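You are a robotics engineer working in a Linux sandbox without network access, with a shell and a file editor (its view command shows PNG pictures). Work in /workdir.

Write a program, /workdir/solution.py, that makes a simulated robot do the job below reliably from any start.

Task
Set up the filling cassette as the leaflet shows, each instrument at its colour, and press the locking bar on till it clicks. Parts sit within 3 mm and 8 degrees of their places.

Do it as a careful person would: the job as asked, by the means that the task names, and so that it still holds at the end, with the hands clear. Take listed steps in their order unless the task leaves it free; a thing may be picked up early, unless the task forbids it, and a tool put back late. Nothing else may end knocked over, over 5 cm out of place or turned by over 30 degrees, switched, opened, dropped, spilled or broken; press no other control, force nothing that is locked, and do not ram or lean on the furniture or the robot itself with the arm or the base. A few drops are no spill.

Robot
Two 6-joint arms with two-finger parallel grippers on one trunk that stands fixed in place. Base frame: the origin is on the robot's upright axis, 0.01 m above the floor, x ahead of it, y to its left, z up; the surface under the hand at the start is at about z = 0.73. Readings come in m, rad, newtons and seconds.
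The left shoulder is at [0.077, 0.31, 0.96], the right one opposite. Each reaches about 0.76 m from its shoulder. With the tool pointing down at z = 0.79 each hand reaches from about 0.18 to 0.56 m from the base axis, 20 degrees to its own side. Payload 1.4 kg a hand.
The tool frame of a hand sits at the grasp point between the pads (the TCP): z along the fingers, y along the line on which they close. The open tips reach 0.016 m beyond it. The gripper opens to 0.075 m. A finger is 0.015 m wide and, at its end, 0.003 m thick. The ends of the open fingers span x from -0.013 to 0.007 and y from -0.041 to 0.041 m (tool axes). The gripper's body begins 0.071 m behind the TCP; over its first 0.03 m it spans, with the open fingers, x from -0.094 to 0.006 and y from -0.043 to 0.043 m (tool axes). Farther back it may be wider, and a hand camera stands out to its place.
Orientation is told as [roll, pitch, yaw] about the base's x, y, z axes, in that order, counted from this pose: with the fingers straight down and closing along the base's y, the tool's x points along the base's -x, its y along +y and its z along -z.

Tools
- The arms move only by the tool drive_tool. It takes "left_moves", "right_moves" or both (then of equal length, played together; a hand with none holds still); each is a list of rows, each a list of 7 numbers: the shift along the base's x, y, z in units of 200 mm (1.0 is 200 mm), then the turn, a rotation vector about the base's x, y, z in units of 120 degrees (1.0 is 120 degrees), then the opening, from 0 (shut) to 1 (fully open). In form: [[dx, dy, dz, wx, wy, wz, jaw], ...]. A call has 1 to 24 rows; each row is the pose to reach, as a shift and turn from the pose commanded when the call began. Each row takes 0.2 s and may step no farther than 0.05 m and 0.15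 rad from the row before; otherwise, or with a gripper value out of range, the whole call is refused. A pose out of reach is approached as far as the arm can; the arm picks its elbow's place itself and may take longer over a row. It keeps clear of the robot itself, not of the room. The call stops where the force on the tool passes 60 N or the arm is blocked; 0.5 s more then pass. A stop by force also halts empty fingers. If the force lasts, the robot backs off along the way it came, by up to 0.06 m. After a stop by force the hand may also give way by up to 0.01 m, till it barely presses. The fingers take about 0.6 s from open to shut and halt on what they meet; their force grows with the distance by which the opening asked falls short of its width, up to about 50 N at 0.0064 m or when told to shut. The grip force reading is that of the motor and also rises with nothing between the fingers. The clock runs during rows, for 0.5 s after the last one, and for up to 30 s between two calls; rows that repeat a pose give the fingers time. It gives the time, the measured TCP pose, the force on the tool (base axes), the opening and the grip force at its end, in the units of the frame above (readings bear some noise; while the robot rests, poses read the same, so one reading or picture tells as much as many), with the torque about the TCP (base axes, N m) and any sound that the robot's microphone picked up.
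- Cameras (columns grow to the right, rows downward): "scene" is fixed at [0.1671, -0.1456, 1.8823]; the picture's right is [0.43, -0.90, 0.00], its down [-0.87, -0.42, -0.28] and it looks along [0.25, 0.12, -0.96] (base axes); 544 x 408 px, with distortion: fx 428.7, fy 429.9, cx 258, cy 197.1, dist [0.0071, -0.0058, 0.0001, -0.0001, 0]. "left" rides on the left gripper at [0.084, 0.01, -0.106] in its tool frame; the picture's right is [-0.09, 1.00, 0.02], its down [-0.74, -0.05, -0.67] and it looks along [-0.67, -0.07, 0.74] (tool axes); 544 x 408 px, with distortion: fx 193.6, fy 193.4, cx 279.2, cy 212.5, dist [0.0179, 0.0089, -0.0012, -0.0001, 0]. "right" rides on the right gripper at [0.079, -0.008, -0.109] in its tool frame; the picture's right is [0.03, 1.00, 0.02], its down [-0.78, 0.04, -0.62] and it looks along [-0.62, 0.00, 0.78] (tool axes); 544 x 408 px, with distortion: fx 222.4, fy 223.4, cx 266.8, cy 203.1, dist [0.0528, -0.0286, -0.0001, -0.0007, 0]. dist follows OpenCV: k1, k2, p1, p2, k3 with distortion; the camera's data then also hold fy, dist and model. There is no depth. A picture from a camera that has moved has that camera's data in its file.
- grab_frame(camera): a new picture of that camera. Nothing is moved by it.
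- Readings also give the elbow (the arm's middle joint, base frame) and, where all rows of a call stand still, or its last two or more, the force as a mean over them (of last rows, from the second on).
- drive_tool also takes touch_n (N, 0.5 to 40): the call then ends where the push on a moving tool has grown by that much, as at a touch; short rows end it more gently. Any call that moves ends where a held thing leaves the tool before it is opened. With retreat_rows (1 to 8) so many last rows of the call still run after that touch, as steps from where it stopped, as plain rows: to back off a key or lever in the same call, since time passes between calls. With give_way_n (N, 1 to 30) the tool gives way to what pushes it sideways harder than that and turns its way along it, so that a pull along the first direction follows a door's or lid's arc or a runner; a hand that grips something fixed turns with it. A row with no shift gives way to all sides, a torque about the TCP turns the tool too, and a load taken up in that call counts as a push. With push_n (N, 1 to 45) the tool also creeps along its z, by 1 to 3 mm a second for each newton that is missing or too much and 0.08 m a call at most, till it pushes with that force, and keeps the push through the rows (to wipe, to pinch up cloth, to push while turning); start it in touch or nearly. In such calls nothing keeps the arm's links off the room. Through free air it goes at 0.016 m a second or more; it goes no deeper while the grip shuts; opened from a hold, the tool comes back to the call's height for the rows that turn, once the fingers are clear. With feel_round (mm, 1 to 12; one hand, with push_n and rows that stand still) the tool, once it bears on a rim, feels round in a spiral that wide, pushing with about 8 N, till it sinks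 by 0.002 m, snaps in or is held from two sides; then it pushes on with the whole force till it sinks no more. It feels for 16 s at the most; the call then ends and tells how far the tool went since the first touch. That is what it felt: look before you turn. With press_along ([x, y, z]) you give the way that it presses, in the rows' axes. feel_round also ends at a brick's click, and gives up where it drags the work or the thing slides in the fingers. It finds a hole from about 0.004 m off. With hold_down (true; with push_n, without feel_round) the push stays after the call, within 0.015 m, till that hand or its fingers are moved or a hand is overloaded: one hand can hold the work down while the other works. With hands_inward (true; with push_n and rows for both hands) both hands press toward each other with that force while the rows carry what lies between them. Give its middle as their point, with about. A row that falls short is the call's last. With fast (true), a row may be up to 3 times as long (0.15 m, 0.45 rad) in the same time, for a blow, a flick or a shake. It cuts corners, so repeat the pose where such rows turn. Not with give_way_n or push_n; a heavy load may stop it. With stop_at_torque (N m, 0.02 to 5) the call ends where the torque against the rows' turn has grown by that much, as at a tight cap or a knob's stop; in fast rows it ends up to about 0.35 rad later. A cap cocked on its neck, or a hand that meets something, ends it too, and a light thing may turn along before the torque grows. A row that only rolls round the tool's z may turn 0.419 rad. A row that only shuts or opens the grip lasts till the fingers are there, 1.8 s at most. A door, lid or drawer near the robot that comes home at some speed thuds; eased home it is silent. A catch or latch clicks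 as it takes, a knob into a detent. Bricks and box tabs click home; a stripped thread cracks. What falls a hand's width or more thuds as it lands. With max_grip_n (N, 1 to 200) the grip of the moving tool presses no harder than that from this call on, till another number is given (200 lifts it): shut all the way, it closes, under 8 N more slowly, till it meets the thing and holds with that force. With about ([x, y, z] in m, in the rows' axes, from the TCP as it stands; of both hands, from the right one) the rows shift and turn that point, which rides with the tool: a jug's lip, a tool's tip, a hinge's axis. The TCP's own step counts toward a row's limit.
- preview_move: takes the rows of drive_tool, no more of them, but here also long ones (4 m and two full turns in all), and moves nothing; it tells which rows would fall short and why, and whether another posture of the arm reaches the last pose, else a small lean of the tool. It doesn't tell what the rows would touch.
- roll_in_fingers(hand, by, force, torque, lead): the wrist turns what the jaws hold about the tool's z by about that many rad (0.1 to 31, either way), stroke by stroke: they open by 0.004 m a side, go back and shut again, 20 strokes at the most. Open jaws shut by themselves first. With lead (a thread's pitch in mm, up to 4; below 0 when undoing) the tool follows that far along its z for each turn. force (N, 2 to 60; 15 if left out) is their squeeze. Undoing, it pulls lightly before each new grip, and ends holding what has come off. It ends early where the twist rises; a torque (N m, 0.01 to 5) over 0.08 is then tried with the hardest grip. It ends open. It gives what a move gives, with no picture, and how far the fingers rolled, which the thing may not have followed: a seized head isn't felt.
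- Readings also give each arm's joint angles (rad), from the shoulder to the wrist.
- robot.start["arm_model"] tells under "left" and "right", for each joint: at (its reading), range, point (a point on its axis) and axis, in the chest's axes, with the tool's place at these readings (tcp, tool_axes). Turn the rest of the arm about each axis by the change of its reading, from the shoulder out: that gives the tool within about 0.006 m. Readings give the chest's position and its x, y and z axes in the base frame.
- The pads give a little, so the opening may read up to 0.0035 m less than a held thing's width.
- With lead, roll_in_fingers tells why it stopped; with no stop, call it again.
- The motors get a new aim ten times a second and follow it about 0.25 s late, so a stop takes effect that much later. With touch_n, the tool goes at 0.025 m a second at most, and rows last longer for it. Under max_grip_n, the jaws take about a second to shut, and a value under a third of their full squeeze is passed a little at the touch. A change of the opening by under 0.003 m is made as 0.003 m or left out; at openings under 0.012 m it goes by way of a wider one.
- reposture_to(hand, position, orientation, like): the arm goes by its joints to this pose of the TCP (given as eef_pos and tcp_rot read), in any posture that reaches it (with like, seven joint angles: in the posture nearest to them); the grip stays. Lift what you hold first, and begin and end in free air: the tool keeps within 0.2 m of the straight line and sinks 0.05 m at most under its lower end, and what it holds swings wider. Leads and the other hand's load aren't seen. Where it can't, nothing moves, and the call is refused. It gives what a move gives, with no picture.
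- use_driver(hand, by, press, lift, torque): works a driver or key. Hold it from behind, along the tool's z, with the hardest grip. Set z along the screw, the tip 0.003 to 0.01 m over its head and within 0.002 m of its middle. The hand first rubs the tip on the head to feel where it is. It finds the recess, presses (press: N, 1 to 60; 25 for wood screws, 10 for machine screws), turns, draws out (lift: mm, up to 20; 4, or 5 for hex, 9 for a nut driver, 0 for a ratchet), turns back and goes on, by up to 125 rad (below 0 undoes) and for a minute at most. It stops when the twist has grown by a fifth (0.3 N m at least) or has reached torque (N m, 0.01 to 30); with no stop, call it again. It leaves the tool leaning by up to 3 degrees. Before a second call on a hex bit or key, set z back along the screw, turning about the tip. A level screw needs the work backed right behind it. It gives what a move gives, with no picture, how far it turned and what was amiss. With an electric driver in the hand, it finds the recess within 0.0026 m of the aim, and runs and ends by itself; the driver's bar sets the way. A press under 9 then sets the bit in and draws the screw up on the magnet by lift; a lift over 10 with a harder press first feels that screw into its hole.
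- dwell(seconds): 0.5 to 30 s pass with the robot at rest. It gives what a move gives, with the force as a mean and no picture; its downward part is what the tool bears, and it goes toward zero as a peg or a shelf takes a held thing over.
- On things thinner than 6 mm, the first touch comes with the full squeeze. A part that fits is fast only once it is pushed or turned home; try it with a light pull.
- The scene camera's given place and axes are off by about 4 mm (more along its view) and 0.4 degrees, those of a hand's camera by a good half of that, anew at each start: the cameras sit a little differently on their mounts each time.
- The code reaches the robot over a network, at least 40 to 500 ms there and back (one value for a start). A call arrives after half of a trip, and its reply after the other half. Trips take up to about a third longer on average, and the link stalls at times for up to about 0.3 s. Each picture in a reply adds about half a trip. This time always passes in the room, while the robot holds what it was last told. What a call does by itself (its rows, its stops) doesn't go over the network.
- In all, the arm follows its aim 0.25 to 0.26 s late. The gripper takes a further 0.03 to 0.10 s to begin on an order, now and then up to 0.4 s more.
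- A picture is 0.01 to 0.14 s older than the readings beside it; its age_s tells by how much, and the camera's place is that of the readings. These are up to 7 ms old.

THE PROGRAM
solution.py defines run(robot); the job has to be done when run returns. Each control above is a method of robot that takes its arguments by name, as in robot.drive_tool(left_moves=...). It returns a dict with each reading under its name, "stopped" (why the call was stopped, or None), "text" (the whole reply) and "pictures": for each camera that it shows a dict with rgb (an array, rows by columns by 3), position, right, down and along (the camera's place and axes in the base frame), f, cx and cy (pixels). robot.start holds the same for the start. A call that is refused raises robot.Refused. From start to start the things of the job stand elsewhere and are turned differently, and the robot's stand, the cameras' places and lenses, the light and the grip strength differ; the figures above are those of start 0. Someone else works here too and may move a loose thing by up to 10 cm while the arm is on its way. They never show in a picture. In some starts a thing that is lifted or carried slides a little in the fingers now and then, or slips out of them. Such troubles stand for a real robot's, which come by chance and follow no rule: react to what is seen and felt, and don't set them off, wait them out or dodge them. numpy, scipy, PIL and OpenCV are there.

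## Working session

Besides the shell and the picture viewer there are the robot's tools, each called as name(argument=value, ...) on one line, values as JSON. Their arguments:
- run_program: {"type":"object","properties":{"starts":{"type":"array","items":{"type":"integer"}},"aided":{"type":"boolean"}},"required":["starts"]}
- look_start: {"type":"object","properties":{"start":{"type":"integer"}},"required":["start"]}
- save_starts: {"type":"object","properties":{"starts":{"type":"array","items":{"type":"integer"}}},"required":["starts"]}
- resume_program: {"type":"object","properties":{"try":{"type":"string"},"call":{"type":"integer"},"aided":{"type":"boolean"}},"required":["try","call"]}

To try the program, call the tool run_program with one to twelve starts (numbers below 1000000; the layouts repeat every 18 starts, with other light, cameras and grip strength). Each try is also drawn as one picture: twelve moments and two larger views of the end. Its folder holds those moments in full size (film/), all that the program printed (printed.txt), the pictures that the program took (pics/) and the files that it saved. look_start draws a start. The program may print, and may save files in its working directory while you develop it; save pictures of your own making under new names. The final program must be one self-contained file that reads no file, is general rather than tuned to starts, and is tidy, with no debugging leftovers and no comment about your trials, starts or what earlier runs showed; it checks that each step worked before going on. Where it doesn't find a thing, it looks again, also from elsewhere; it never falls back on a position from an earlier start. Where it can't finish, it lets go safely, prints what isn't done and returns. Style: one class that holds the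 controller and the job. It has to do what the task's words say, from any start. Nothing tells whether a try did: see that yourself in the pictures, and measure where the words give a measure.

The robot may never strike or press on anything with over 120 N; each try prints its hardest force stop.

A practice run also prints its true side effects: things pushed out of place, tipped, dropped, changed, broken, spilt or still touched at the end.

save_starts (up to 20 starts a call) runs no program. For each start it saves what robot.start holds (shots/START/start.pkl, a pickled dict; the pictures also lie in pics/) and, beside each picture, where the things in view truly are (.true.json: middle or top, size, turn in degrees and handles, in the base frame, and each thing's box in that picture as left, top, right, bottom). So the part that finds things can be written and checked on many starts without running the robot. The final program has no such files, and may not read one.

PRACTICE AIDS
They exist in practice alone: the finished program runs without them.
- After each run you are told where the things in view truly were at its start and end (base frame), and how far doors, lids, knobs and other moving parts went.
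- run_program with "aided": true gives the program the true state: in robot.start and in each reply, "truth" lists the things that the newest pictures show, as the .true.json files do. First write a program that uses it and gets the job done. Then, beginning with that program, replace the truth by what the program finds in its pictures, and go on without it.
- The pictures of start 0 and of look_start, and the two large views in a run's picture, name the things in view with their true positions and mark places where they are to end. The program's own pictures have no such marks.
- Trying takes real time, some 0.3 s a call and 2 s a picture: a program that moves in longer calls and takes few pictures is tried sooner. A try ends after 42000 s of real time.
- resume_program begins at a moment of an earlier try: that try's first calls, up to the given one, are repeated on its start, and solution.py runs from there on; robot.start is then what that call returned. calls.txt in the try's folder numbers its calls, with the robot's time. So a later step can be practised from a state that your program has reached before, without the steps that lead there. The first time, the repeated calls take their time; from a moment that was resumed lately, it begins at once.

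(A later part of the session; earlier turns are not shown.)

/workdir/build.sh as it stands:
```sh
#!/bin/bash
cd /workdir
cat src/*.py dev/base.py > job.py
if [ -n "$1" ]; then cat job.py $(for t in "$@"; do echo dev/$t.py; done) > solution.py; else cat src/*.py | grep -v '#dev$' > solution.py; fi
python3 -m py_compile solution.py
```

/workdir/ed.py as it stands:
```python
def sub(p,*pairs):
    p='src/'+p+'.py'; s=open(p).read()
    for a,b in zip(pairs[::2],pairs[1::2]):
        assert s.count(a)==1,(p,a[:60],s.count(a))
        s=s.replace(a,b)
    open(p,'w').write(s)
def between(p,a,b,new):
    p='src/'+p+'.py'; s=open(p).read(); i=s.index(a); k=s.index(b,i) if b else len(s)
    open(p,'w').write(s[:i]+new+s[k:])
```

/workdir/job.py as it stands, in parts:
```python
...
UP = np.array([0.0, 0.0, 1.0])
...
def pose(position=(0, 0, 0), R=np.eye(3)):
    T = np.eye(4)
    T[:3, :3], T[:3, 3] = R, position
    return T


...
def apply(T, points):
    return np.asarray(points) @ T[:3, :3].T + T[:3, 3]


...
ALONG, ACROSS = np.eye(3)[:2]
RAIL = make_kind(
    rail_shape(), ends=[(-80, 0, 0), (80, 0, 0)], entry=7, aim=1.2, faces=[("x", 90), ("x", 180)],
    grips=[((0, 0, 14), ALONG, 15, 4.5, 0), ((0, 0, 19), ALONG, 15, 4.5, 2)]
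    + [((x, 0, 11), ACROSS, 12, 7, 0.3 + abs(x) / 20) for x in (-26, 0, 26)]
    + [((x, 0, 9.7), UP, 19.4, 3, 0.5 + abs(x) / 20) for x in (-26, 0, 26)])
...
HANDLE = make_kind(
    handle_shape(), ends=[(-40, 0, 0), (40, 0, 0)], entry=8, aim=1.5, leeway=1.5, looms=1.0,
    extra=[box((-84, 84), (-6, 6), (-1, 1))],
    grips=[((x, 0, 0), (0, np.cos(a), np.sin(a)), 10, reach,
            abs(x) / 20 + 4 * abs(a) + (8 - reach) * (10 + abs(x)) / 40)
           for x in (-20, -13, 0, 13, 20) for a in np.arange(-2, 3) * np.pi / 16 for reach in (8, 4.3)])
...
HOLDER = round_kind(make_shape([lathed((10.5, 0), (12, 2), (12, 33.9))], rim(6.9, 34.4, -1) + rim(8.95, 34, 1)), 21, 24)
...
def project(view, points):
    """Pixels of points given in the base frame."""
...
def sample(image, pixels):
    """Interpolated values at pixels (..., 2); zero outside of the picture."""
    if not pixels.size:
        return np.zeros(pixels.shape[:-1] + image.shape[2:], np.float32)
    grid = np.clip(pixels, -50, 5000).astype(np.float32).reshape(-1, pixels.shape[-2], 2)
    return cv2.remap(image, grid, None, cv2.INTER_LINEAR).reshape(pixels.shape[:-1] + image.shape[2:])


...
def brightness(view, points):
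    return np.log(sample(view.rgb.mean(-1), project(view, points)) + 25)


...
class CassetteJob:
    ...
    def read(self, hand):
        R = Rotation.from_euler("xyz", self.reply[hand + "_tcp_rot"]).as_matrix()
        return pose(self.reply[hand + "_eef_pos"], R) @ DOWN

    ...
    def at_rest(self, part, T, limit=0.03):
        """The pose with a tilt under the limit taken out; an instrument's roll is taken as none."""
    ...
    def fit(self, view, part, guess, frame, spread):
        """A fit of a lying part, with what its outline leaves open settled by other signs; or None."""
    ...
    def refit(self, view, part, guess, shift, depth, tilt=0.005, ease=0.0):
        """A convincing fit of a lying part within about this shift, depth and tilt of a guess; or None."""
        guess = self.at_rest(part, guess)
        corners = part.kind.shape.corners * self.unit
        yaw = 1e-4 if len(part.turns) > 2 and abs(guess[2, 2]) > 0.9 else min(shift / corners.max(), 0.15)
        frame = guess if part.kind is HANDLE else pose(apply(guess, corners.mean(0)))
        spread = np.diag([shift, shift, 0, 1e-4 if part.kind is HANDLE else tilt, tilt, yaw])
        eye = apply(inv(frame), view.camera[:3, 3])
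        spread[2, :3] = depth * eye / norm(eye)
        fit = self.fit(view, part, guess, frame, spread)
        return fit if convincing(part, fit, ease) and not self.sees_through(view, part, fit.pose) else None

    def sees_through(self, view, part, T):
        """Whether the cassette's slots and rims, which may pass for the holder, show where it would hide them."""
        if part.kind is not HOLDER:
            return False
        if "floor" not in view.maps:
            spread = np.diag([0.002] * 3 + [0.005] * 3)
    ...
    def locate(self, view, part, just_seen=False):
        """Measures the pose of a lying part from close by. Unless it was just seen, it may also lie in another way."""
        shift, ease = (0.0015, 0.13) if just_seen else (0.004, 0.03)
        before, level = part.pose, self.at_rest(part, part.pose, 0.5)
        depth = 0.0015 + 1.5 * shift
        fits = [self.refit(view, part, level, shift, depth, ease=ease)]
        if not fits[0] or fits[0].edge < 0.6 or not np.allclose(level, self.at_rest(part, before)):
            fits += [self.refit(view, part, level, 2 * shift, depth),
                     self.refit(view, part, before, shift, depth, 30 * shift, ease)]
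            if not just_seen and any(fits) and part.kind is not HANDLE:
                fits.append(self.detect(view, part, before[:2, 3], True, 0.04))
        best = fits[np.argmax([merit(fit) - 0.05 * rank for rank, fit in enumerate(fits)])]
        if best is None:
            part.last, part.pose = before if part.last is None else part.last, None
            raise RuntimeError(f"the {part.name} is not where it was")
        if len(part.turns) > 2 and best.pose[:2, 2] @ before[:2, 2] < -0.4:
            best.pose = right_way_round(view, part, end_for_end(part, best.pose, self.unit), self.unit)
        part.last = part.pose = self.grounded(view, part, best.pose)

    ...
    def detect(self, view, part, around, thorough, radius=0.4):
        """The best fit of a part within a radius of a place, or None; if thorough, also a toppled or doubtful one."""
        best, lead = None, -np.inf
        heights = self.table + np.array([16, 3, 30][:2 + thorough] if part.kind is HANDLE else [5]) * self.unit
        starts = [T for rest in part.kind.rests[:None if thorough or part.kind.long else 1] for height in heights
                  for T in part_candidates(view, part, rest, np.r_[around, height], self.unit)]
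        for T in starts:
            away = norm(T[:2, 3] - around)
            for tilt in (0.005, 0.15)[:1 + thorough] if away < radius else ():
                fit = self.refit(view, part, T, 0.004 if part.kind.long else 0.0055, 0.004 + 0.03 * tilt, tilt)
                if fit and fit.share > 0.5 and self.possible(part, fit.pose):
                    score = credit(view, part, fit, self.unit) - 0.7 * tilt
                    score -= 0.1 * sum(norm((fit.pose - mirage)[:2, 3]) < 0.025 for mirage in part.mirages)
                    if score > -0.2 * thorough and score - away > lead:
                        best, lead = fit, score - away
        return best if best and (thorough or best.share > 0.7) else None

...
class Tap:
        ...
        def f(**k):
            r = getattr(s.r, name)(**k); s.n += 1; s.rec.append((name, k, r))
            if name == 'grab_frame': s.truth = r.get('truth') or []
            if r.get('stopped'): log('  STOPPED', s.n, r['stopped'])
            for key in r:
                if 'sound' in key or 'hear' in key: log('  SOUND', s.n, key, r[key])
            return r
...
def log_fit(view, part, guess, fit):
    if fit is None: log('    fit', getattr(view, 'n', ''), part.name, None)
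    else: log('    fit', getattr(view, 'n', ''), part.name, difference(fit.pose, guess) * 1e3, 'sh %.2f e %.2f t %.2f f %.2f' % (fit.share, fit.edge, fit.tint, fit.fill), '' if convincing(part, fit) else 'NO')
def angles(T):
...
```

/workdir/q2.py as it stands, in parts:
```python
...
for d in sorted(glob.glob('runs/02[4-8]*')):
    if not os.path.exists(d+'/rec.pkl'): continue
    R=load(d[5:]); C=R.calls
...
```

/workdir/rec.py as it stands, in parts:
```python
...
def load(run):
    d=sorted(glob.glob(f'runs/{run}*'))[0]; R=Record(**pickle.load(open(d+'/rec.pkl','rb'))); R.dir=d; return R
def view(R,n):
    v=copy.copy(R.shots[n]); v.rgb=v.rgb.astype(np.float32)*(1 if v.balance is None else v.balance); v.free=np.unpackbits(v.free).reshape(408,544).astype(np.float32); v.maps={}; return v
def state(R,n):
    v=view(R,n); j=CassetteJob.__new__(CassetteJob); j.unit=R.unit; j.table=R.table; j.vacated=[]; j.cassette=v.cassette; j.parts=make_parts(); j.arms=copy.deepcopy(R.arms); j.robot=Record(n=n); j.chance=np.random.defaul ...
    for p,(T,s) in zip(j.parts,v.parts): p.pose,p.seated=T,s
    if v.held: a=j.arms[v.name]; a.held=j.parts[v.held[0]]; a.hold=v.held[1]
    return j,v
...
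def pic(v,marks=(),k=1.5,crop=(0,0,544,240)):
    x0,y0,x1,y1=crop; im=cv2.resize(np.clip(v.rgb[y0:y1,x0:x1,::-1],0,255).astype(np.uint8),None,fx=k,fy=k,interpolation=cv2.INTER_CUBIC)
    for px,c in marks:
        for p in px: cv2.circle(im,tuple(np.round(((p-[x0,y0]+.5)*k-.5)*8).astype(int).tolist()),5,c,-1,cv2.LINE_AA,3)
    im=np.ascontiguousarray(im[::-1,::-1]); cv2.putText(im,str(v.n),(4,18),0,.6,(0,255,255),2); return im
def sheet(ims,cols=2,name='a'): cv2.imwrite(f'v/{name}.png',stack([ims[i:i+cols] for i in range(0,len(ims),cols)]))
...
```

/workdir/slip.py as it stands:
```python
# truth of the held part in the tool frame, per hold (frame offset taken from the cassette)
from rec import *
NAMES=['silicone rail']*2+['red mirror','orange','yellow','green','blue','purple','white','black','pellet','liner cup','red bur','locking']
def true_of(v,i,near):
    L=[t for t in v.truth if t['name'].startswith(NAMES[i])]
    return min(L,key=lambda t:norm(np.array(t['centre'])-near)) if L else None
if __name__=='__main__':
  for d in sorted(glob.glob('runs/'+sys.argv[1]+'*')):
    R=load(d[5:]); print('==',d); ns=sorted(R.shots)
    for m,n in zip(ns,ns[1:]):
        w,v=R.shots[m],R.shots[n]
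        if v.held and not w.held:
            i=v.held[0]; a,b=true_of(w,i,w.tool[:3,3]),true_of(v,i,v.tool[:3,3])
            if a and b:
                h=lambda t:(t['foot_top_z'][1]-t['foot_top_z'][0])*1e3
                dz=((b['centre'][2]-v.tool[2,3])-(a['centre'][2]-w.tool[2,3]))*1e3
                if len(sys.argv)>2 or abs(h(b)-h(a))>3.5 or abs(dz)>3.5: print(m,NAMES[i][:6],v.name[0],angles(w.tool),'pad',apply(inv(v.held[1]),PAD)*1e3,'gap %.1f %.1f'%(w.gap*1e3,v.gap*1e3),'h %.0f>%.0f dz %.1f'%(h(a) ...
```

```bash
cd /workdir && cat src/2b_parts.py
```

```text
# ---------------------------------------------------------------- finding parts

def hidden(shape, eye, points):
    """Whether the body lies between the eye and each point, all in the body's frame."""
    result = np.zeros(len(points), bool)
    for planes in shape.planes:
        near, far = points @ planes[:, :3].T + planes[:, 3] + 0.15, planes[:, :3] @ eye + planes[:, 3]
        crossing = near / (near - far + 1e-9)
        enter = np.where(near > 0, np.where(far > 0, 2, crossing), 0).max(1)
        leave = np.where((near <= 0) & (far > 0), crossing, 1).min(1)
        result |= enter < leave
    return result


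def outline(view, shape, T, unit, others):
    """The points on a body's edges that the camera sees. Normals point out of the body's colour."""
    sight = apply(inv(T), view.camera[:3, 3]) / unit - shape.points
    sight /= norm(sight, axis=1, keepdims=True)
    left, right = (sight * shape.left).sum(1), (sight * shape.right).sum(1)
    bend = (shape.left * shape.right).sum(1)
    border = np.where(bend > 0.99995, left > 0.35, (left > 0) != (right > 0))
    index = np.flatnonzero(border | ((bend < 0.75) & (np.minimum(left, right) > 0.12)))
    index = index[~hidden(shape, apply(inv(T), view.camera[:3, 3]) / unit, shape.points[index])]
    points = apply(T, shape.points[index] * unit)
    pixels = project(view, points)
    along = project(view, points + shape.steps[index] @ T[:3, :3].T * unit) - pixels
    lengths = norm(along, axis=1) + 1e-6
    normals = along[:, ::-1] * [-1, 1] * (np.where(left[index] > 0, 1, -1) / lengths)[:, None]
    seen = (sample(view.free, pixels[:, None] + normals[:, None] * [[-2], [2]]).min(1) > 0.99)
    seen &= apply(inv(view.camera), points)[:, 2] > 0.02
    for other in others:
        if norm(other.pose[:3, 3] - T[:3, 3]) < 0.17:
            back = inv(other.pose)
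            seen &= ~hidden(other.kind.shape, apply(back, view.camera[:3, 3]) / unit, apply(back, points) / unit)
    return Record(points=points[seen], pixels=pixels[seen], normals=normals[seen], border=border[index][seen],
                  drawn=bend[index][seen] > 0.99995, weights=np.minimum(lengths[seen] / 3, 1),
                  share=lengths[seen].sum() / (lengths.sum() + 1e-9))


def pixel_slopes(view, edges, frame, spread):
    """How the edge points' pixels move when the body makes each of the spread's moves."""
    moves = [frame @ twist(step) @ inv(frame) for step in spread * 0.01]
    return np.stack([project(view, apply(move, edges.points)) - edges.pixels for move in moves], -1) * 100


def gradients(image, sigma):
    smooth = blur(image, sigma)
    return cv2.Sobel(smooth, -1, 1, 0, ksize=1) / 2, cv2.Sobel(smooth, -1, 0, 1, ksize=1) / 2


def edge_tensor(view, sigma):
    """Strength and direction of the picture's edges, above their local mean."""
    if sigma not in view.maps:
        gx, gy = gradients(np.log(view.rgb + 25), 0.6)
        tensor = np.stack([(gx * gx).mean(-1), (gx * gy).mean(-1), (gy * gy).mean(-1)], -1)
        strength = np.sqrt(tensor[..., :1] + tensor[..., 2:])
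        tensor *= view.free[..., None] / ((strength + 0.01) * (strength + 0.08))
        view.maps[sigma] = blur(tensor, 0.7 * sigma) - blur(tensor, 3 * sigma)
    return view.maps[sigma]


def search_edges(view, edges, slopes, colour, start, width, sigma):
    """Random search for the move, in spreads, that lays the outline on the picture's edges and colour."""
    rng = np.random.default_rng(0)
    across = (slopes * edges.normals[..., None]).sum(1)
    leverage = (across @ inv(across.T * edges.weights @ across + 20 * np.eye(6)) * across).sum(1)
    importance = np.cumsum(edges.weights * (leverage + 1e-9) ** 0.7)
    chosen = np.searchsorted(importance, (np.arange(200) + 0.5) / 200 * importance[-1])
    nx, ny = edges.normals[chosen].T
    outward = -2.5 * sigma * edges.tinted[chosen]
    factors = np.stack([nx * nx, 2 * nx * ny, ny * ny], -1) * 2, np.stack([nx * outward, ny * outward], -1)
    images = edge_tensor(view, sigma), np.stack(gradients(likeness(view, colour), sigma), -1) * view.free[..., None]
    tries = rng.normal(size=(1500, 6)) @ width
    tries[0] = 0
    for _ in range(4):
        pixels = edges.pixels[chosen] + np.einsum("ijk,nk->nij", slopes[chosen], tries, optimize=True)
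        score = sum(sample(image, pixels).reshape(len(tries), -1) @ factor.ravel() / len(chosen)
                    for image, factor in zip(images, factors))
        best = tries[np.argsort(0.008 * ((start + tries) ** 2).sum(1) - score)[:25]]
        jitter = rng.multivariate_normal(np.zeros(6), np.cov(best.T) / 2, 500)
        tries = np.vstack([best, best[rng.integers(25, size=500)] + jitter])
    return tries[0]


def match_edges(view, edges):
    """For each edge point: how far along its normal the picture's edge lies, in pixels, and its strength."""
    steps = np.arange(-6, 7) / 2
    tangents = edges.normals[:, ::-1] * [1, -1]
    profile = sum(sample(view.rgb, (edges.pixels + side * tangents)[:, None] + steps[:, None] * edges.normals[:, None])
                  for side in (-1, 0, 1)) / 3
    slope = norm(profile[:, 2:] - profile[:, :-2], axis=-1) / (profile.mean((1, 2))[:, None] + 25)
    peaks = (slope[:, 1:-1] >= slope[:, :-2]) & (slope[:, 1:-1] > slope[:, 2:])
    best = (peaks * slope[:, 1:-1] * np.exp(-steps[2:-2] ** 2 / 3)).argmax(1)
    rows = np.arange(len(best))
    offsets = steps[best + 2] + peak_offset(slope[rows, best], slope[rows, best + 1], slope[rows, best + 2]) / 2
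    strength = peaks[rows, best] * slope[rows, best + 1]
    return np.clip(offsets, -3, 3), strength ** 2 / (strength ** 2 + 0.1 ** 2)


def agreement(offsets, strength):
    return strength * np.exp(-(offsets / 0.8) ** 2)


def solve_edges(edges, across, offsets, strength, start):
    """The move, in spreads, that fits the matched edges; the outline may also be a little fat or thin."""
    A, step = np.c_[across, 0.15 * edges.border], np.zeros(7)
    for scale in (1.0, 0.6, 0.4, 0.4):
        weights = edges.weights * strength / (1 + ((offsets - A @ step) / scale) ** 2) / 0.6 ** 2
        step = np.linalg.solve(A.T * weights @ A + np.eye(7), A.T * weights @ offsets - np.r_[start, 0])
    return step[:6]


def fit_part(view, part, guess, frame, spread, unit, others=()):
    """The part's pose near a guess, or None. The spread's six rows are the guess's likely errors in the frame."""
    total, width = np.zeros(6), np.eye(6)
    for sigma in (4, 2, 1, 0, 0, 0):
        T = frame @ twist(total @ spread) @ inv(frame) @ guess
        edges = outline(view, part.kind.shape, T, unit, others)
        if edges.weights.sum() < 12:
            return None
        edges.tinted = edges.drawn if part.kind is HOLDER else edges.border
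        slopes = pixel_slopes(view, edges, frame, spread)
        across = (slopes * edges.normals[..., None]).sum(1)
        stiffness = across.T @ across / len(across)
        if not sigma:
            offsets, strength = match_edges(view, edges)
            total += solve_edges(edges, across, offsets, strength, total)
        elif np.trace(stiffness) > sigma ** 2:
            total += search_edges(view, edges, slopes, part.colour, total, width, sigma)
            width = np.linalg.cholesky(inv(np.eye(6) + stiffness / (0.4 * sigma) ** 2)).T
    inner, outer = sample(likeness(view, part.colour), edges.pixels + edges.normals * [[[-1]], [[1]]])
    if part.kind is HOLDER:
        wall = outline(view, PLAIN_WALL, T, unit, others)
        fill = 1 - (wall.weights @ match_edges(view, wall)[1] + 1) / (wall.weights.sum() + 8)
        tint = np.average((inner - outer) * edges.tinted, weights=edges.weights) / 2 + fill - 0.8
    else:
        body = cover(view, [apply(T, piece * unit) for piece in part.kind.shape.pieces], 0) * view.free
        fill = (body * likeness(view, part.colour)).sum() / (body.sum() + 1)
        tint = np.average(inner - outer, weights=edges.weights * edges.tinted + 1e-9)
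    return Record(pose=frame @ twist(total @ spread) @ inv(frame) @ guess, edges=edges, share=edges.share,
                  edge=np.average(agreement(offsets, strength), weights=edges.weights), tint=tint, fill=fill)


def track_cassette(view, guess, shift, unit, others):
    """The cassette's pose close to a guess, or None. As the slots repeat, patches and rims have to fit best there."""
    fit = fit_part(view, PATTERN, guess, view.tool, np.diag([shift] * 3 + [2.5 * shift] * 3), unit, others)
    if fit is None or fit.edge < 0.42:
        return None
    points = apply(inv(fit.pose), fit.edges.points) / unit
    unique = (points[:, 2] > 1) | (abs(points[:, 1]) > 70)
    points, normals, weights = points[unique], fit.edges.normals[unique], fit.edges.weights[unique]
    scores = []
    for step in box((0, -10, 10, -20, 20, -30, 30), (0, -20, 20), (0,)):
        edges = Record(pixels=project(view, apply(fit.pose, (points + step) * unit)), normals=normals)
        scores.append(weights @ agreement(*match_edges(view, edges)) / (weights.sum() + 5))
    bonus = 0.04 if norm(difference(fit.pose, guess)[:2]) < 0.005 else 0.0
    return fit.pose if scores[0] + bonus > max(0.3, *scores[1:]) else None


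def merit(fit):
    return fit.edge + fit.tint if fit else -1.0


def convincing(part, fit, ease=0.0):
    """Whether a fit shows the part's edges and its colour; the ease counts as so much more of its edges."""
    if fit is None:
        return False
    edge = fit.edge + ease
    if part.colour in HUES:
        return fit.fill > 0.2 and edge > 0.25 and fit.fill + edge + fit.tint > 1.05 - ease
    if part.kind is HOLDER:
        return edge > 0.28 and fit.fill + 0.4 * edge > 0.9 and edge + fit.tint > 0.42
    return edge > 0.36 and fit.tint > 0.07 - ease / 4 and edge + fit.tint > 0.52


def resting(kind, rest, unit):
    """The pose of a part that lies this way with its middle over the origin."""
    corners = apply(rest, kind.shape.corners) * unit
    middle = (corners.min(0) + corners.max(0)) / 2
    return pose(-np.r_[middle[:2], corners[:, 2].min()]) @ rest


def either_side(image, pixels, axis):
    return np.array([np.roll(image, side * pixels, axis) for side in (-1, 1)])


def blob_peaks(view, part, lying, middle, unit):
    """Scored poses around a place on a support at which a small part's colour shows."""
    grid = plane_grid(*[np.arange(-110, 111) * 0.002] * 2) + middle
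    colour = sample(likeness(view, part.colour) * view.free, project(view, grid + UP * 14 * unit))
    score = blur(colour, 5) - blur(colour, 15)
    for v, u in np.argwhere((score == cv2.dilate(score, np.ones((9, 9)))) & (score > max(0.1, score.max() / 2))):
        for yaw in range(0, 180, 30):
            yield score[v, u], pose(grid[v, u]) @ turn("z", yaw) @ lying


def stripe_peaks(view, part, lying, middle, unit):
    """The same for a long part. An instrument also shows by its flanks and its two rows of rings."""
    corners = apply(lying, part.kind.shape.corners * unit)
    length, width = (2 * corners.max(0)[:2] / MM).astype(int)
    grid = plane_grid(*[np.arange(-220, 221) * MM] * 2)
    layers = sample(np.stack([likeness(view, part.colour) * view.free, np.log(view.rgb.mean(-1) + 25)], -1),
                    project(view, grid + middle + UP * 0.55 * corners[:, 2].max()))
    for yaw in range(0, 180, 3):
        colour, light = cv2.split(cv2.warpAffine(layers, cv2.getRotationMatrix2D((220, 220), yaw, 1), (441, 441)))
        beside = either_side(cv2.blur(colour, (length, 3)), width // 2 + 3, 0).max(0)
        score = cv2.blur(colour, (length, width - 2)) - 0.5 * beside
        if part.kind is HANDLE:
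            rings, flanks = np.tanh(25 * np.abs(gradients(light, 0.5)))
            score += either_side(cv2.blur(flanks - rings, (length, 3)), width // 2, 0).min(0)
            score += either_side(cv2.blur(rings, (15, 5)), length // 4, 1).min(0) - cv2.blur(rings, (31, 5))
        peaks = (score == cv2.dilate(score, np.ones((15, 15)))) & (score > max(0.15, 0.7 * score.max()))
        for v, u in np.argwhere(peaks):
            yield score[v, u], pose(middle) @ turn("z", yaw) @ pose(grid[v, u]) @ lying


def edge_peaks(view, part, lying, middle, unit):
    """The same for bare steel. It shows by edges on its outline, by none across its wall, and lying by its shading."""
    shifts = plane_grid(*[np.arange(-10, 10) * 0.002] * 2).reshape(-1, 1, 3)
    slopes = np.stack(gradients(np.log(view.rgb.mean(-1) + 25), 0.8), -1) * view.free[..., None] / 0.03
    for tile in plane_grid(*[np.arange(-3, 4) * 0.04] * 2).reshape(-1, 3):
        for yaw in range(0, 1 if abs(lying[2, 2]) > 0.9 else 360, 18):
            T = pose(middle + tile) @ turn("z", yaw) @ lying
            score = 0
            for shape, sign in ((part.kind.shape, 1), (PLAIN_WALL, -1)):
                edges = outline(view, shape, T, unit, ())
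                (nx, ny), weights = edges.normals[::2].T, edges.weights[::2]
                pixels = project(view, edges.points[::2] + shifts)
                factors = np.c_[nx * nx - ny * ny / 2, 3 * nx * ny, ny * ny - nx * nx / 2]
                signs = sign * np.tanh(10 * np.maximum((sample(edge_tensor(view, 1.5), pixels) * factors).sum(-1), 0))
                if shape is PLAIN_WALL and abs(lying[2, 2]) < 0.9:
                    gx, gy = np.moveaxis(sample(slopes, pixels), -1, 0)
                    signs += 0.7 * (np.tanh(abs(gx * ny - gy * nx)) - np.tanh(abs(gx * nx + gy * ny)))
                score = score + signs @ weights / (weights.sum() + 5)
            if score.max() > 0.2:
                yield score.max(), pose(shifts[score.argmax(), 0]) @ T


def part_candidates(view, part, rest, middle, unit):
    """A few different poses at which a part may lie in this way around a place on a support, best first."""
    lying, kept, axis = resting(part.kind, rest, unit), [], 2 if len(part.turns) > 2 else 1
    reach = abs(part.kind.shape.corners).max(0) * unit * 0.5 + 0.008
    peaks = edge_peaks if part.kind is HOLDER else stripe_peaks if part.kind.long else blob_peaks
    for _, T in sorted(peaks(view, part, lying, middle, unit), key=lambda peak: -peak[0]):
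        twins = [other for other in kept if (abs((inv(other) @ T)[:3, 3]) < reach).all()
                 and (part.kind.long or abs(other[:3, axis] @ T[:3, axis]) > 0.9)]
        if not twins and len(kept) < (4 if part.kind.long else 9):
            kept.append(T)
    return kept if abs(rest[2, 2]) > 0.9 else kept + [T @ inv(lying) @ turn("z", 180) @ lying for T in kept]


def wall_light(view, T, unit, heights):
    """The brightness of the holder's wall at these heights, from side to side."""
    eye = apply(inv(T), view.camera[:3, 3])
    angles = np.arctan2(eye[1], eye[0]) + np.arcsin(np.linspace(-0.8, 0.8, 13))
    return brightness(view, apply(T, np.array([[rot(UP * a) @ [12, 0, z] for a in angles] for z in heights]) * unit))


def telltale(view, part, fit, unit):
    """How plainly a part without a hue shows its rings or, the holder, the shading of its round wall; 1 is plain."""
    if part.kind is HOLDER:
        wall = wall_light(view, fit.pose, unit, np.arange(8, 27, 1.5))
        profile = np.median(wall, axis=0)
        shading = np.median(abs(np.diff(profile))) - 0.3 * abs(wall - profile).mean()
        return max(shading / (0.018 if abs(fit.pose[2, 2]) > 0.7 else 0.05), (fit.tint - fit.fill + 0.8) / 0.1, 0)
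    eye = apply(inv(fit.pose), view.camera[:3, 3]) * [0, 1, 1]
    lines = np.array([[rot(ALONG * angle) @ eye * 5 / norm(eye) + np.outer(np.arange(18, 34, 0.5), side * ALONG)
                       for angle in (-0.5, 0, 0.5)] for side in (-1, 1)])
    power = abs(np.fft.rfft(brightness(view, apply(fit.pose, lines * unit)).mean(1))) ** 2
    return 2 * (power[:, 4] / (power[:, 2:].sum(1) + 0.02)).max()


def credit(view, part, fit, unit):
    """Above zero for a fit that is likelier the part than something that only looks like it."""
    if fit is None:
        return -0.3
    stance = (0.2 * (part.kind is HOLDER), 0.2, 0.1)[round(fit.pose[2, 2])]
    signs = 1 if part.colour in HUES else min(telltale(view, part, fit, unit), 1)
    return merit(fit) + stance + 0.35 * signs - (1.2 if part.colour in COLOURS[6:] else 1.0)


def mirror_lead(view, T, unit):
    """How much more a round, plain head shows at the +x end of the mirror's handle than at the other."""
    strengths = []
    for x in (72.5, -72.5):
        points = apply(T, np.array([circle(radius, 0, x) for radius in np.arange(0.5, 13)]) * unit)
        seen = sample(view.free, project(view, points)).min(0) > 0.99
        if seen.mean() < 0.6:
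            return 0.0
        steps = abs(np.diff(brightness(view, points), axis=0))[:, seen]
        strengths.append(np.median(steps[6:].max(0)) - 1.2 * np.median(steps[:6].max(0)))
    return strengths[0] - strengths[1]


def by_the_ends(view, part, T, unit):
    """A long part's pose, shifted so that its colour shows from end to end; a rail's by whole teeth."""
    step, heights = (26, (15,)) if part.kind is RAIL else (3, (2, 4))
    count, spare = round(2 * part.kind.shape.corners.max() / step), 80 // step
    starts = (np.arange(count + 2 * spare) - spare - count / 2) * step
    cells = np.array([box((x + 0.15 * step, x + 0.85 * step), (0,), heights) for x in starts])
    pixels = project(view, apply(T, cells * unit))
    shows = sample(likeness(view, part.colour) * view.free, pixels).max(1) - 0.3 * sample(view.free, pixels).min(1)
    shifts = np.arange(-spare, spare + 1)
    best = np.argmax(np.convolve(shows, np.ones(count), "valid") - 0.1 * abs(shifts))
    return T @ pose(ALONG * step * unit * shifts[best])


def end_for_end(part, T, unit):
    return T @ pose(UP * part.kind.shape.corners.max() * unit) @ turn("x", 180)


def right_way_round(view, part, T, unit):
    """A round part's pose, turned end for end if the cup's dark mouth or the seam at the holder's foot says so."""
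    if part.kind is HOLDER:
        depths = []
        for heights in (np.arange(1.5, 8, 0.5), np.arange(26.5, 33, 0.5)):
            light = wall_light(view, T, unit, heights).mean(1)
            depths.append((np.minimum(light[:-6], light[6:]) - light[3:-3]).max())
        wrong = abs(T[2, 2]) < 0.7 and depths[1] > max(depths[0], 0) + 0.015
    else:
        eye = apply(inv(T), view.camera[:3, 3]) / unit - UP * 14
        blue = cover(view, [apply(T, CUP.shape.corners * unit)], 0) * view.free * likeness(view, part.colour) > 0.5
        pixels = project(view, apply(T, circle(5, 14 + np.copysign(14, eye[2])) * unit))
        if abs(eye[2]) - 14 < 0.22 * norm(eye) or blue.sum() < 30 or sample(view.free, pixels).min() < 0.99:
            return T
        shine = np.median(sample(view.rgb[..., 1], pixels)) / np.percentile(view.rgb[blue, 1], 90)
        view.shine = shine  #dev
        wrong = shine > 0.56 if eye[2] > 0 else shine < 0.46
    return end_for_end(part, T, unit) if wrong else T


def burs_show(view, T, unit):
    """How plainly the burs show where this pose of their stand puts them: as dark lines, and as marks on its top."""
    red, sight = np.log(view.rgb[..., 0] + 25), view.camera[:3, 3] - apply(T, UP * 24.5 * unit)
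    aside = np.cross(T[:3, 2], sight)
    burs = apply(T, box((-5, 5), (-14, 0, 14), range(25, 38, 2)) * unit)
    left, bur, right = sample(red, project(view, burs + aside / norm(aside) * unit * [[[-2.5]], [[0]], [[2.5]]]))
    top = project(view, apply(T, box(range(-7, 8, 2), np.linspace(-17, 17, 33), (24.5,)) * unit))
    seen = sight @ T[:3, 2] > 0.2 * norm(sight) and sample(view.free, top).mean() > 0.9
    thirds = sample(red, top).reshape(8, 3, 11)
    marks = np.median((thirds[..., [0, -1]].min(-1) - thirds.min(-1)).mean(0))
    return max(np.mean(np.minimum(left, right) - bur), 0) + seen * (marks - 0.04)


def by_the_burs(view, T, unit):
    """The bur stand's pose, turned so that its burs are on the face where they show."""
    middle = pose(UP * 12.4 * unit)
    poses = [T @ middle @ turn("y", angle) @ inv(middle) for angle in (0, 90, 180, 270)]
    return max(poses, key=lambda P: burs_show(view, P, unit) + 0.017 * (P is poses[0]) - (P[2, 2] < -0.7))
```

```bash
cd /workdir && cat > q9.py <<'E'
from slip import *
R=load('030_start44'); ims=[]
for n in (166,168,170,192,211,232):
    j,v=state(R,n); ims.append(pic(v,k=1.5,crop=(0,20,544,220)))
sheet(ims)
E
OMP_NUM_THREADS=1 python3 q9.py
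```

```text
(no output)
```

View /workdir/v/a.png

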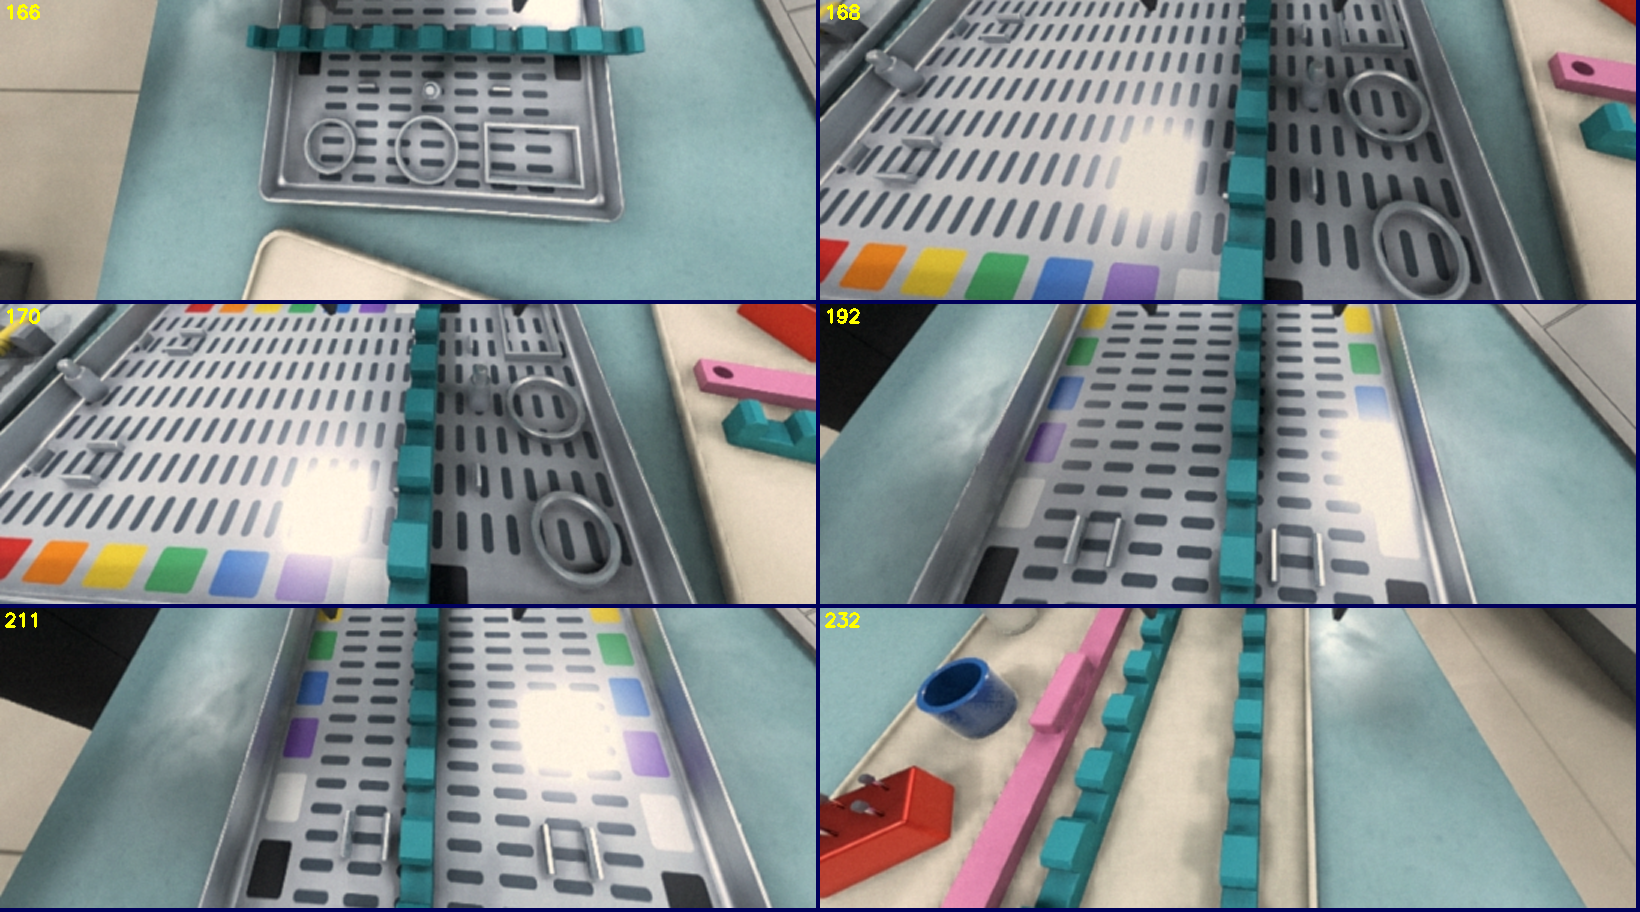

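```bash
cd /workdir && grep -n "def brightness" -A4 src/*.py; ls runs/*/rec.pkl | tr '\n' ' ' | sed 's/runs\///g; s/\/rec.pkl//g'; cat > q10.py <<'E'
from slip import *
def teeth(view,T,unit):
    points=apply(T,np.outer(np.arange(-91,91),ALONG).reshape(7,26,3)*unit)
    seen=sample(view.free,project(view,points)).min(1)>.99
    light=brightness(view,points)
    d=abs(light-np.linspace(light[:,0],light[:,-1],26,axis=1)).max(1)
    return np.median(d[seen]) if seen.any() else -1
ims=[]
for d in sorted(glob.glob('runs/*/rec.pkl')):
    L=open(d[:-7]+'log.txt').read()
    if not any('found' in l and 'rail' in l and ('-1.' in l.split('[')[-1] or l.endswith('-0.9]')) for l in L.splitlines()) and 'cost 2' not in L: continue
    try: R=load(d[5:-8])
    except Exception as e: continue
    out=[]; ns=sorted(R.shots)
    for m,n in zip(ns,ns[1:]):
        w=R.shots[m]
        for i in (0,1):
            T=R.shots[n].parts[i][0]
            if T is not None and T[2,2]<-.7 and not w.held and not R.shots[n].held and w.name!='scene' and (w.parts[i][0] is None or not np.allclose(w.parts[i][0],T)):
                v=view(R,m); c=teeth(v,T,R.unit); out.append('%d:%.2f'%(m,c))
                if len(out)==2: im=pic(v,k=1); cv2.putText(im,d[5:-8]+' %.2f'%c,(60,18),0,.6,(0,255,255),2); ims.append(im)
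    if out: print(d[5:-8],*out)
sheet(ims[:12],3)
E
OMP_NUM_THREADS=1 timeout 560 python3 q10.py
```

```text
src/2a_vis.py:27:def brightness(view, points):
src/2a_vis.py-28-    return np.log(sample(view.rgb.mean(-1), project(view, points)) + 25)
src/2a_vis.py-29-
src/2a_vis.py-30-
src/2a_vis.py-31-def plane_grid(xs, ys, z=0.0):
008_start1 011_start10 011_start5 011_start9 012_start0 012_start1 012_start2 012_start3 012_start4 012_start5 012_start6 012_start7 012_start8 012_start9 013_start10 013_start11 013_start12 013_start13 013_start14 013_start15 013_start16 013_start17 013_start18 013_start23 014_start1 014_start11 014_start12 014_start3 014_start4 014_start5 014_start7 014_start8 014_start9 016_start38 016_start39 016_start40 016_start41 016_start42 016_start43 016_start44 016_start45 016_start46 016_start47 016_start48 016_start49 017_start19 017_start21 017_start23 017_start38 018_start19 018_start20 018_start21 018_start22 018_start23 018_start24 018_start28 018_start38 019_start50 019_start51 019_start52 019_start53 019_start54 019_start55 019_start56 019_start57 019_start58 019_start59 020_start24 020_start25 020_start26 020_start28 020_start29 020_start31 020_start33 020_start38 021_start19 021_start20 021_start22 021_start28 021_start29 021_start31 022_start24 022_start25 022_start26 022_start27 022_start30 022_start32 022_start34 022_start35 026_start20 026_start24 026_start25 026_start27 026_start29 026_start34 027_start25 027_start34 028_start36 028_start37 028_start39 028_start40 028_start41 028_start43 028_start46 028_start47 029_start41 030_start38 030_start41 030_start42 030_start44 030_start45 030_start48 011_start10 36:0.46 44:0.40
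013_start10 36:0.48 44:0.39
014_start1 71:0.44 75:0.51 77:0.58 80:0.50 82:0.45 99:0.37 101:0.55 118:0.51 120:0.54 136:0.49 138:0.50 154:0.49 156:0.50 172:0.43 174:0.58 192:0.44 194:0.54 211:0.43 213:0.57 230:0.56 232:0.61 249:0.41 251:0.56 268:0.79 270:0.41
014_start3 37:0.36
022_start25 64:0.02 66:0.03 68:0.05 71:0.01 74:0.02 93:0.03 95:0.04 98:0.08 117:0.04 119:0.03 122:0.03 125:0.06 147:0.02 149:0.03 152:0.03 155:0.04 173:0.03 175:0.02 177:0.02 180:0.08 201:0.03 203:0.02 206:0.02 209:0.06
028_start43 85:0.43 90:0.47 93:0.44
028_start47 83:0.37
030_start44 166:0.55 168:0.45 170:0.53 173:0.57 192:0.55 195:0.57 211:0.42 214:0.50 232:0.44 234:0.46 237:0.57 255:0.41 258:0.43 276:0.41 279:0.46 298:0.42 301:0.48
030_start45 59:0.38 62:0.58 65:0.42
```

View /workdir/v/a.png

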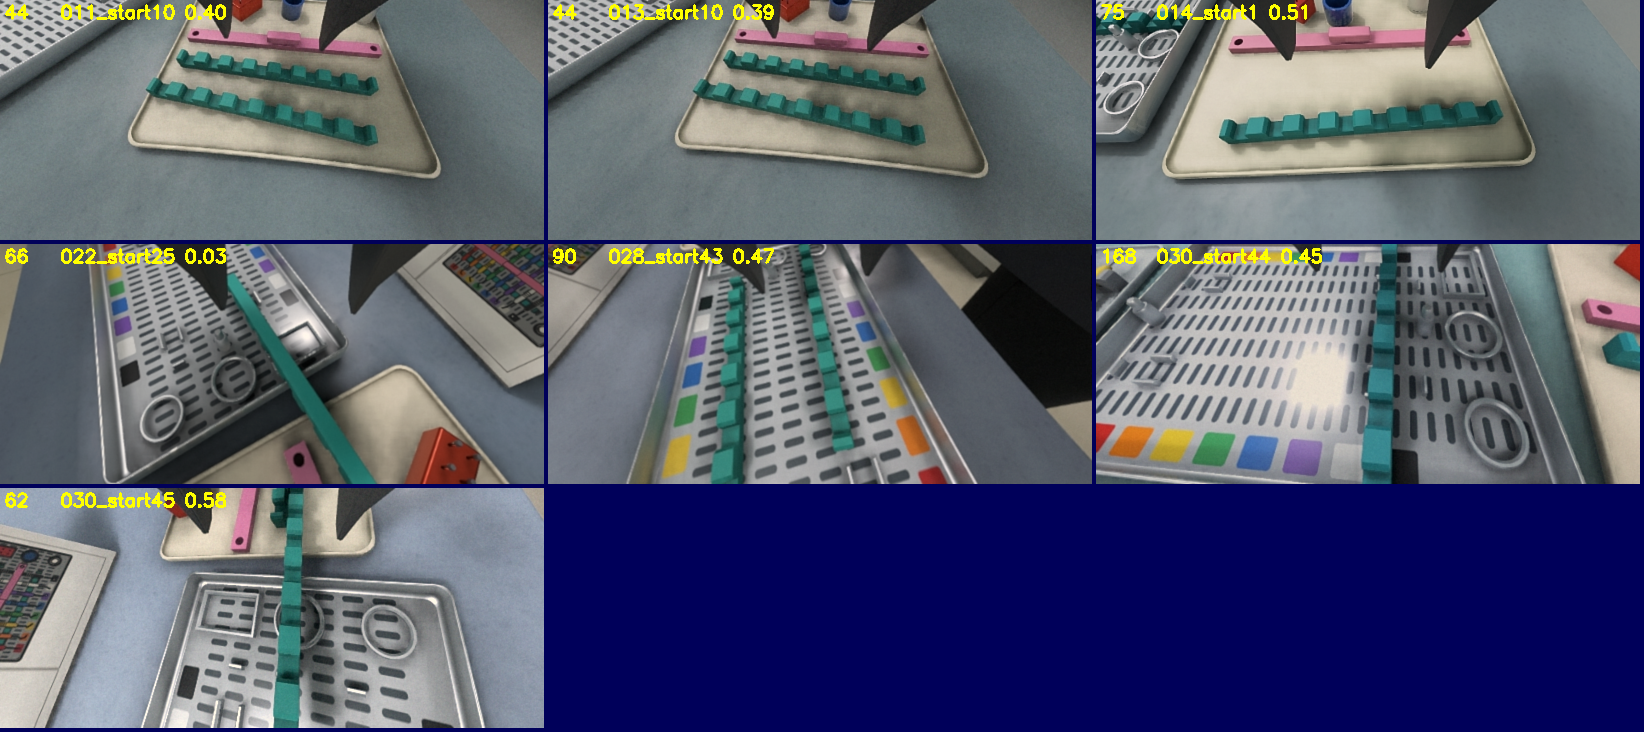

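```bash
cd /workdir && cat > q11.py <<'E'
from ed import *
sub('2b_parts','''def end_for_end(''','''def teeth_show(view, T, unit):
    """Whether light and shade alternate along what this pose takes for the rail's plain underside."""
    points = apply(T, np.outer(np.arange(-91, 91), ALONG).reshape(7, 26, 3) * unit)
    light = brightness(view, points)[sample(view.free, project(view, points)).min(1) > 0.99]
    return 2 * (np.ptp(light, axis=1) > 0.22).sum() > len(light)


def end_for_end(''')
sub('3b_job','''not self.sees_through(view, part, fit.pose) else None

    def sees_through(self, view, part, T):
        """Whether the cassette's slots and rims, which may pass for the holder, show where it would hide them."""
        if part.kind is not HOLDER:
            return False
''','''not self.belied(view, part, fit.pose) else None

    def belied(self, view, part, T):
        """Whether things show that a part at this pose would hide: a rail's teeth, or the slots behind the holder."""
        if part.kind is not HOLDER:
            return part.kind is RAIL and T[2, 2] < -0.7 and teeth_show(view, T, self.unit)
''','self.at_rest(part, part.pose, 0.5)\n        depth','self.at_rest(part, part.pose, 0.7)\n        depth',
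'''        heights = self.table + np.array([16, 3, 30][:2 + thorough] if part.kind is HANDLE else [5]) * self.unit
''','''        levels = [16, 3, 30][:2 + thorough] if part.kind is HANDLE else [5, 22][:1 + (thorough and part.kind.long)]
        heights = self.table + np.array(levels) * self.unit
''')
E
python3 q11.py; ./build.sh full drop; cat > q12.py <<'E'
from slip import *
cases={'011_start10':[36,44],'013_start10':[36],'014_start1':[71,75,77,99,118,172],'014_start3':[37],'022_start25':[64,66,93,117],'028_start43':[85,90],'028_start47':[83],'030_start44':[166,168,170,192,211,232,255,276,298],'030_start45':[59,62]}
for r,ns in list(cases.items())[int(sys.argv[1])::2]:
    R=load(r); S=sorted(R.shots)
    for n in ns:
        j,v=state(R,n); nx=R.shots[S[S.index(n)+1]]
        i=[i for i in (0,1) if nx.parts[i][0] is not None and nx.parts[i][0][2,2]<-.7][0]; p=j.parts[i]; T=nx.parts[i][0]
        j.parts[1-i].pose=nx.parts[1-i][0]
        t=time.time(); f=j.detect(v,p,T[:2,3],True,0.06); tr=true_of(v,i,T[:3,3]+[.012,0,0]); 
        print(r,n,f and ('z',f.pose[2,:3],'e %.2f t %.2f'%(f.edge,f.tint),tr and (apply(f.pose,UP*.0097)-tr['centre'])*1e3),'was',tr and (apply(T,UP*.0097)-tr['centre'])*1e3,'%.0fs'%(time.time()-t),flush=True)
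E
(OMP_NUM_THREADS=1 python3 q12.py 0 > q12a.txt 2>&1 & OMP_NUM_THREADS=1 python3 q12.py 1 > q12b.txt 2>&1; wait); cat q12a.txt q12b.txt
```

```text
011_start10 36 ('z', array([-0.,  0.,  1.]), 'e 0.72 t 0.56', array([-8.2, -6.7,  0.9])) was [-8.  -5.4 -3.8] 5s
011_start10 44 ('z', array([-0., -0.,  1.]), 'e 0.73 t 0.39', array([-8.5, -8.6,  1.2])) was [-7.8 -8.7 -1.7] 4s
014_start1 71 None was [-6.1 26.  25.2] 6s
014_start1 75 None was [-11.8  29.6  25.5] 5s
014_start1 77 None was [ 3.  12.1  0.6] 4s
014_start1 99 ('z', array([-0., -0.,  1.]), 'e 0.74 t 0.67', array([ 3.3,  7.1, -0.5])) was [ 2.7  9.7 -1.1] 6s
014_start1 118 ('z', array([-0., -0.,  1.]), 'e 0.75 t 0.67', array([ 2.7,  6.6, -0.5])) was [2.3 7.7 0.6] 6s
014_start1 172 ('z', array([-0., -0.,  1.]), 'e 0.77 t 0.66', array([ 3. ,  7.9, -0.6])) was [ 4.7  1.  -6. ] 6s
022_start25 64 ('z', array([-0., -0., -1.]), 'e 0.75 t 0.60', array([-14.8, -11.1,  -1.5])) was [-14.8 -11.   -1.5] 3s
022_start25 66 ('z', array([-0.,  0., -1.]), 'e 0.69 t 0.70', array([-15.3,  -9.3,  -2.6])) was [-15.3  -9.3  -2.5] 5s
022_start25 93 ('z', array([-0.,  0., -1.]), 'e 0.79 t 0.62', None) was None 5s
022_start25 117 ('z', array([-0., -0., -1.]), 'e 0.64 t 0.78', None) was None 4s
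028_start47 83 ('z', array([ 0.1, -0.1,  1. ]), 'e 0.50 t 0.54', array([-13.8, -11.8,   4.4])) was [-13.6 -11.   -1.6] 2s
030_start45 59 ('z', array([ 0.2, -0.1,  1. ]), 'e 0.49 t 0.42', array([-3.6, 10.4, -2.6])) was [ -0.7  10.6 -15.5] 5s
030_start45 62 ('z', array([ 0.1, -0.2,  1. ]), 'e 0.55 t 0.43', array([-4.2,  9.6, -2.4])) was [ -5.6 -14.1  -2. ] 4s
013_start10 36 ('z', array([-0.,  0.,  1.]), 'e 0.74 t 0.54', array([-8. , -7.3,  0.7])) was [-7.2 -4.2 -7.4] 6s
014_start3 37 None was [-9.  -8.1 -9.6] 3s
028_start43 85 ('z', array([-0. ,  0.1,  1. ]), 'e 0.69 t 0.54', array([-12.5,  -5.8,   1.1])) was [-12.2  -4.5  -3.6] 4s
028_start43 90 ('z', array([-0.1,  0.1,  1. ]), 'e 0.65 t 0.64', array([-12.2,  -9. ,   1.6])) was [-11.6  -4.9  -3.3] 4s
030_start44 166 ('z', array([-0.,  0.,  1.]), 'e 0.62 t 0.59', array([-12.5,  -3.5,  -1.1])) was [ -3.7  -0.5 -18.7] 4s
030_start44 168 ('z', array([-0.,  0.,  1.]), 'e 0.69 t 0.57', array([-11.9,  -5.3,  -3.2])) was [-13.4  -5.2  -5. ] 6s
030_start44 170 ('z', array([ 0., -0.,  1.]), 'e 0.65 t 0.60', array([-11.9,  -4.6,  -2.4])) was [-10.6  -4.4  -5.1] 3s
030_start44 192 ('z', array([0., 0., 1.]), 'e 0.65 t 0.59', array([-10.6,  -4.5,  -1.6])) was [-10.7  -1.2  -0.5] 4s
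030_start44 211 ('z', array([0., 0., 1.]), 'e 0.62 t 0.63', array([-11.2,  -3.6,  -1.6])) was [-11.   -4.2  -0.5] 3s
030_start44 232 ('z', array([-0.,  0.,  1.]), 'e 0.72 t 0.61', array([-19.3,  -7.1,  -2.9])) was [-20.1 -15.7  -7. ] 4s
030_start44 255 ('z', array([0., 0., 1.]), 'e 0.63 t 0.65', array([-11.2,  -4.2,  -1.3])) was [-11.3  -0.6   0. ] 4s
030_start44 276 ('z', array([-0.,  0.,  1.]), 'e 0.75 t 0.66', array([-18.7,  -5.8,  -3.3])) was [-19.4 -13.7  -7.1] 4s
030_start44 298 ('z', array([0., 0., 1.]), 'e 0.60 t 0.59', array([-11. ,  -5. ,  -2.1])) was [-11.4   0.3  -1. ] 3s
```

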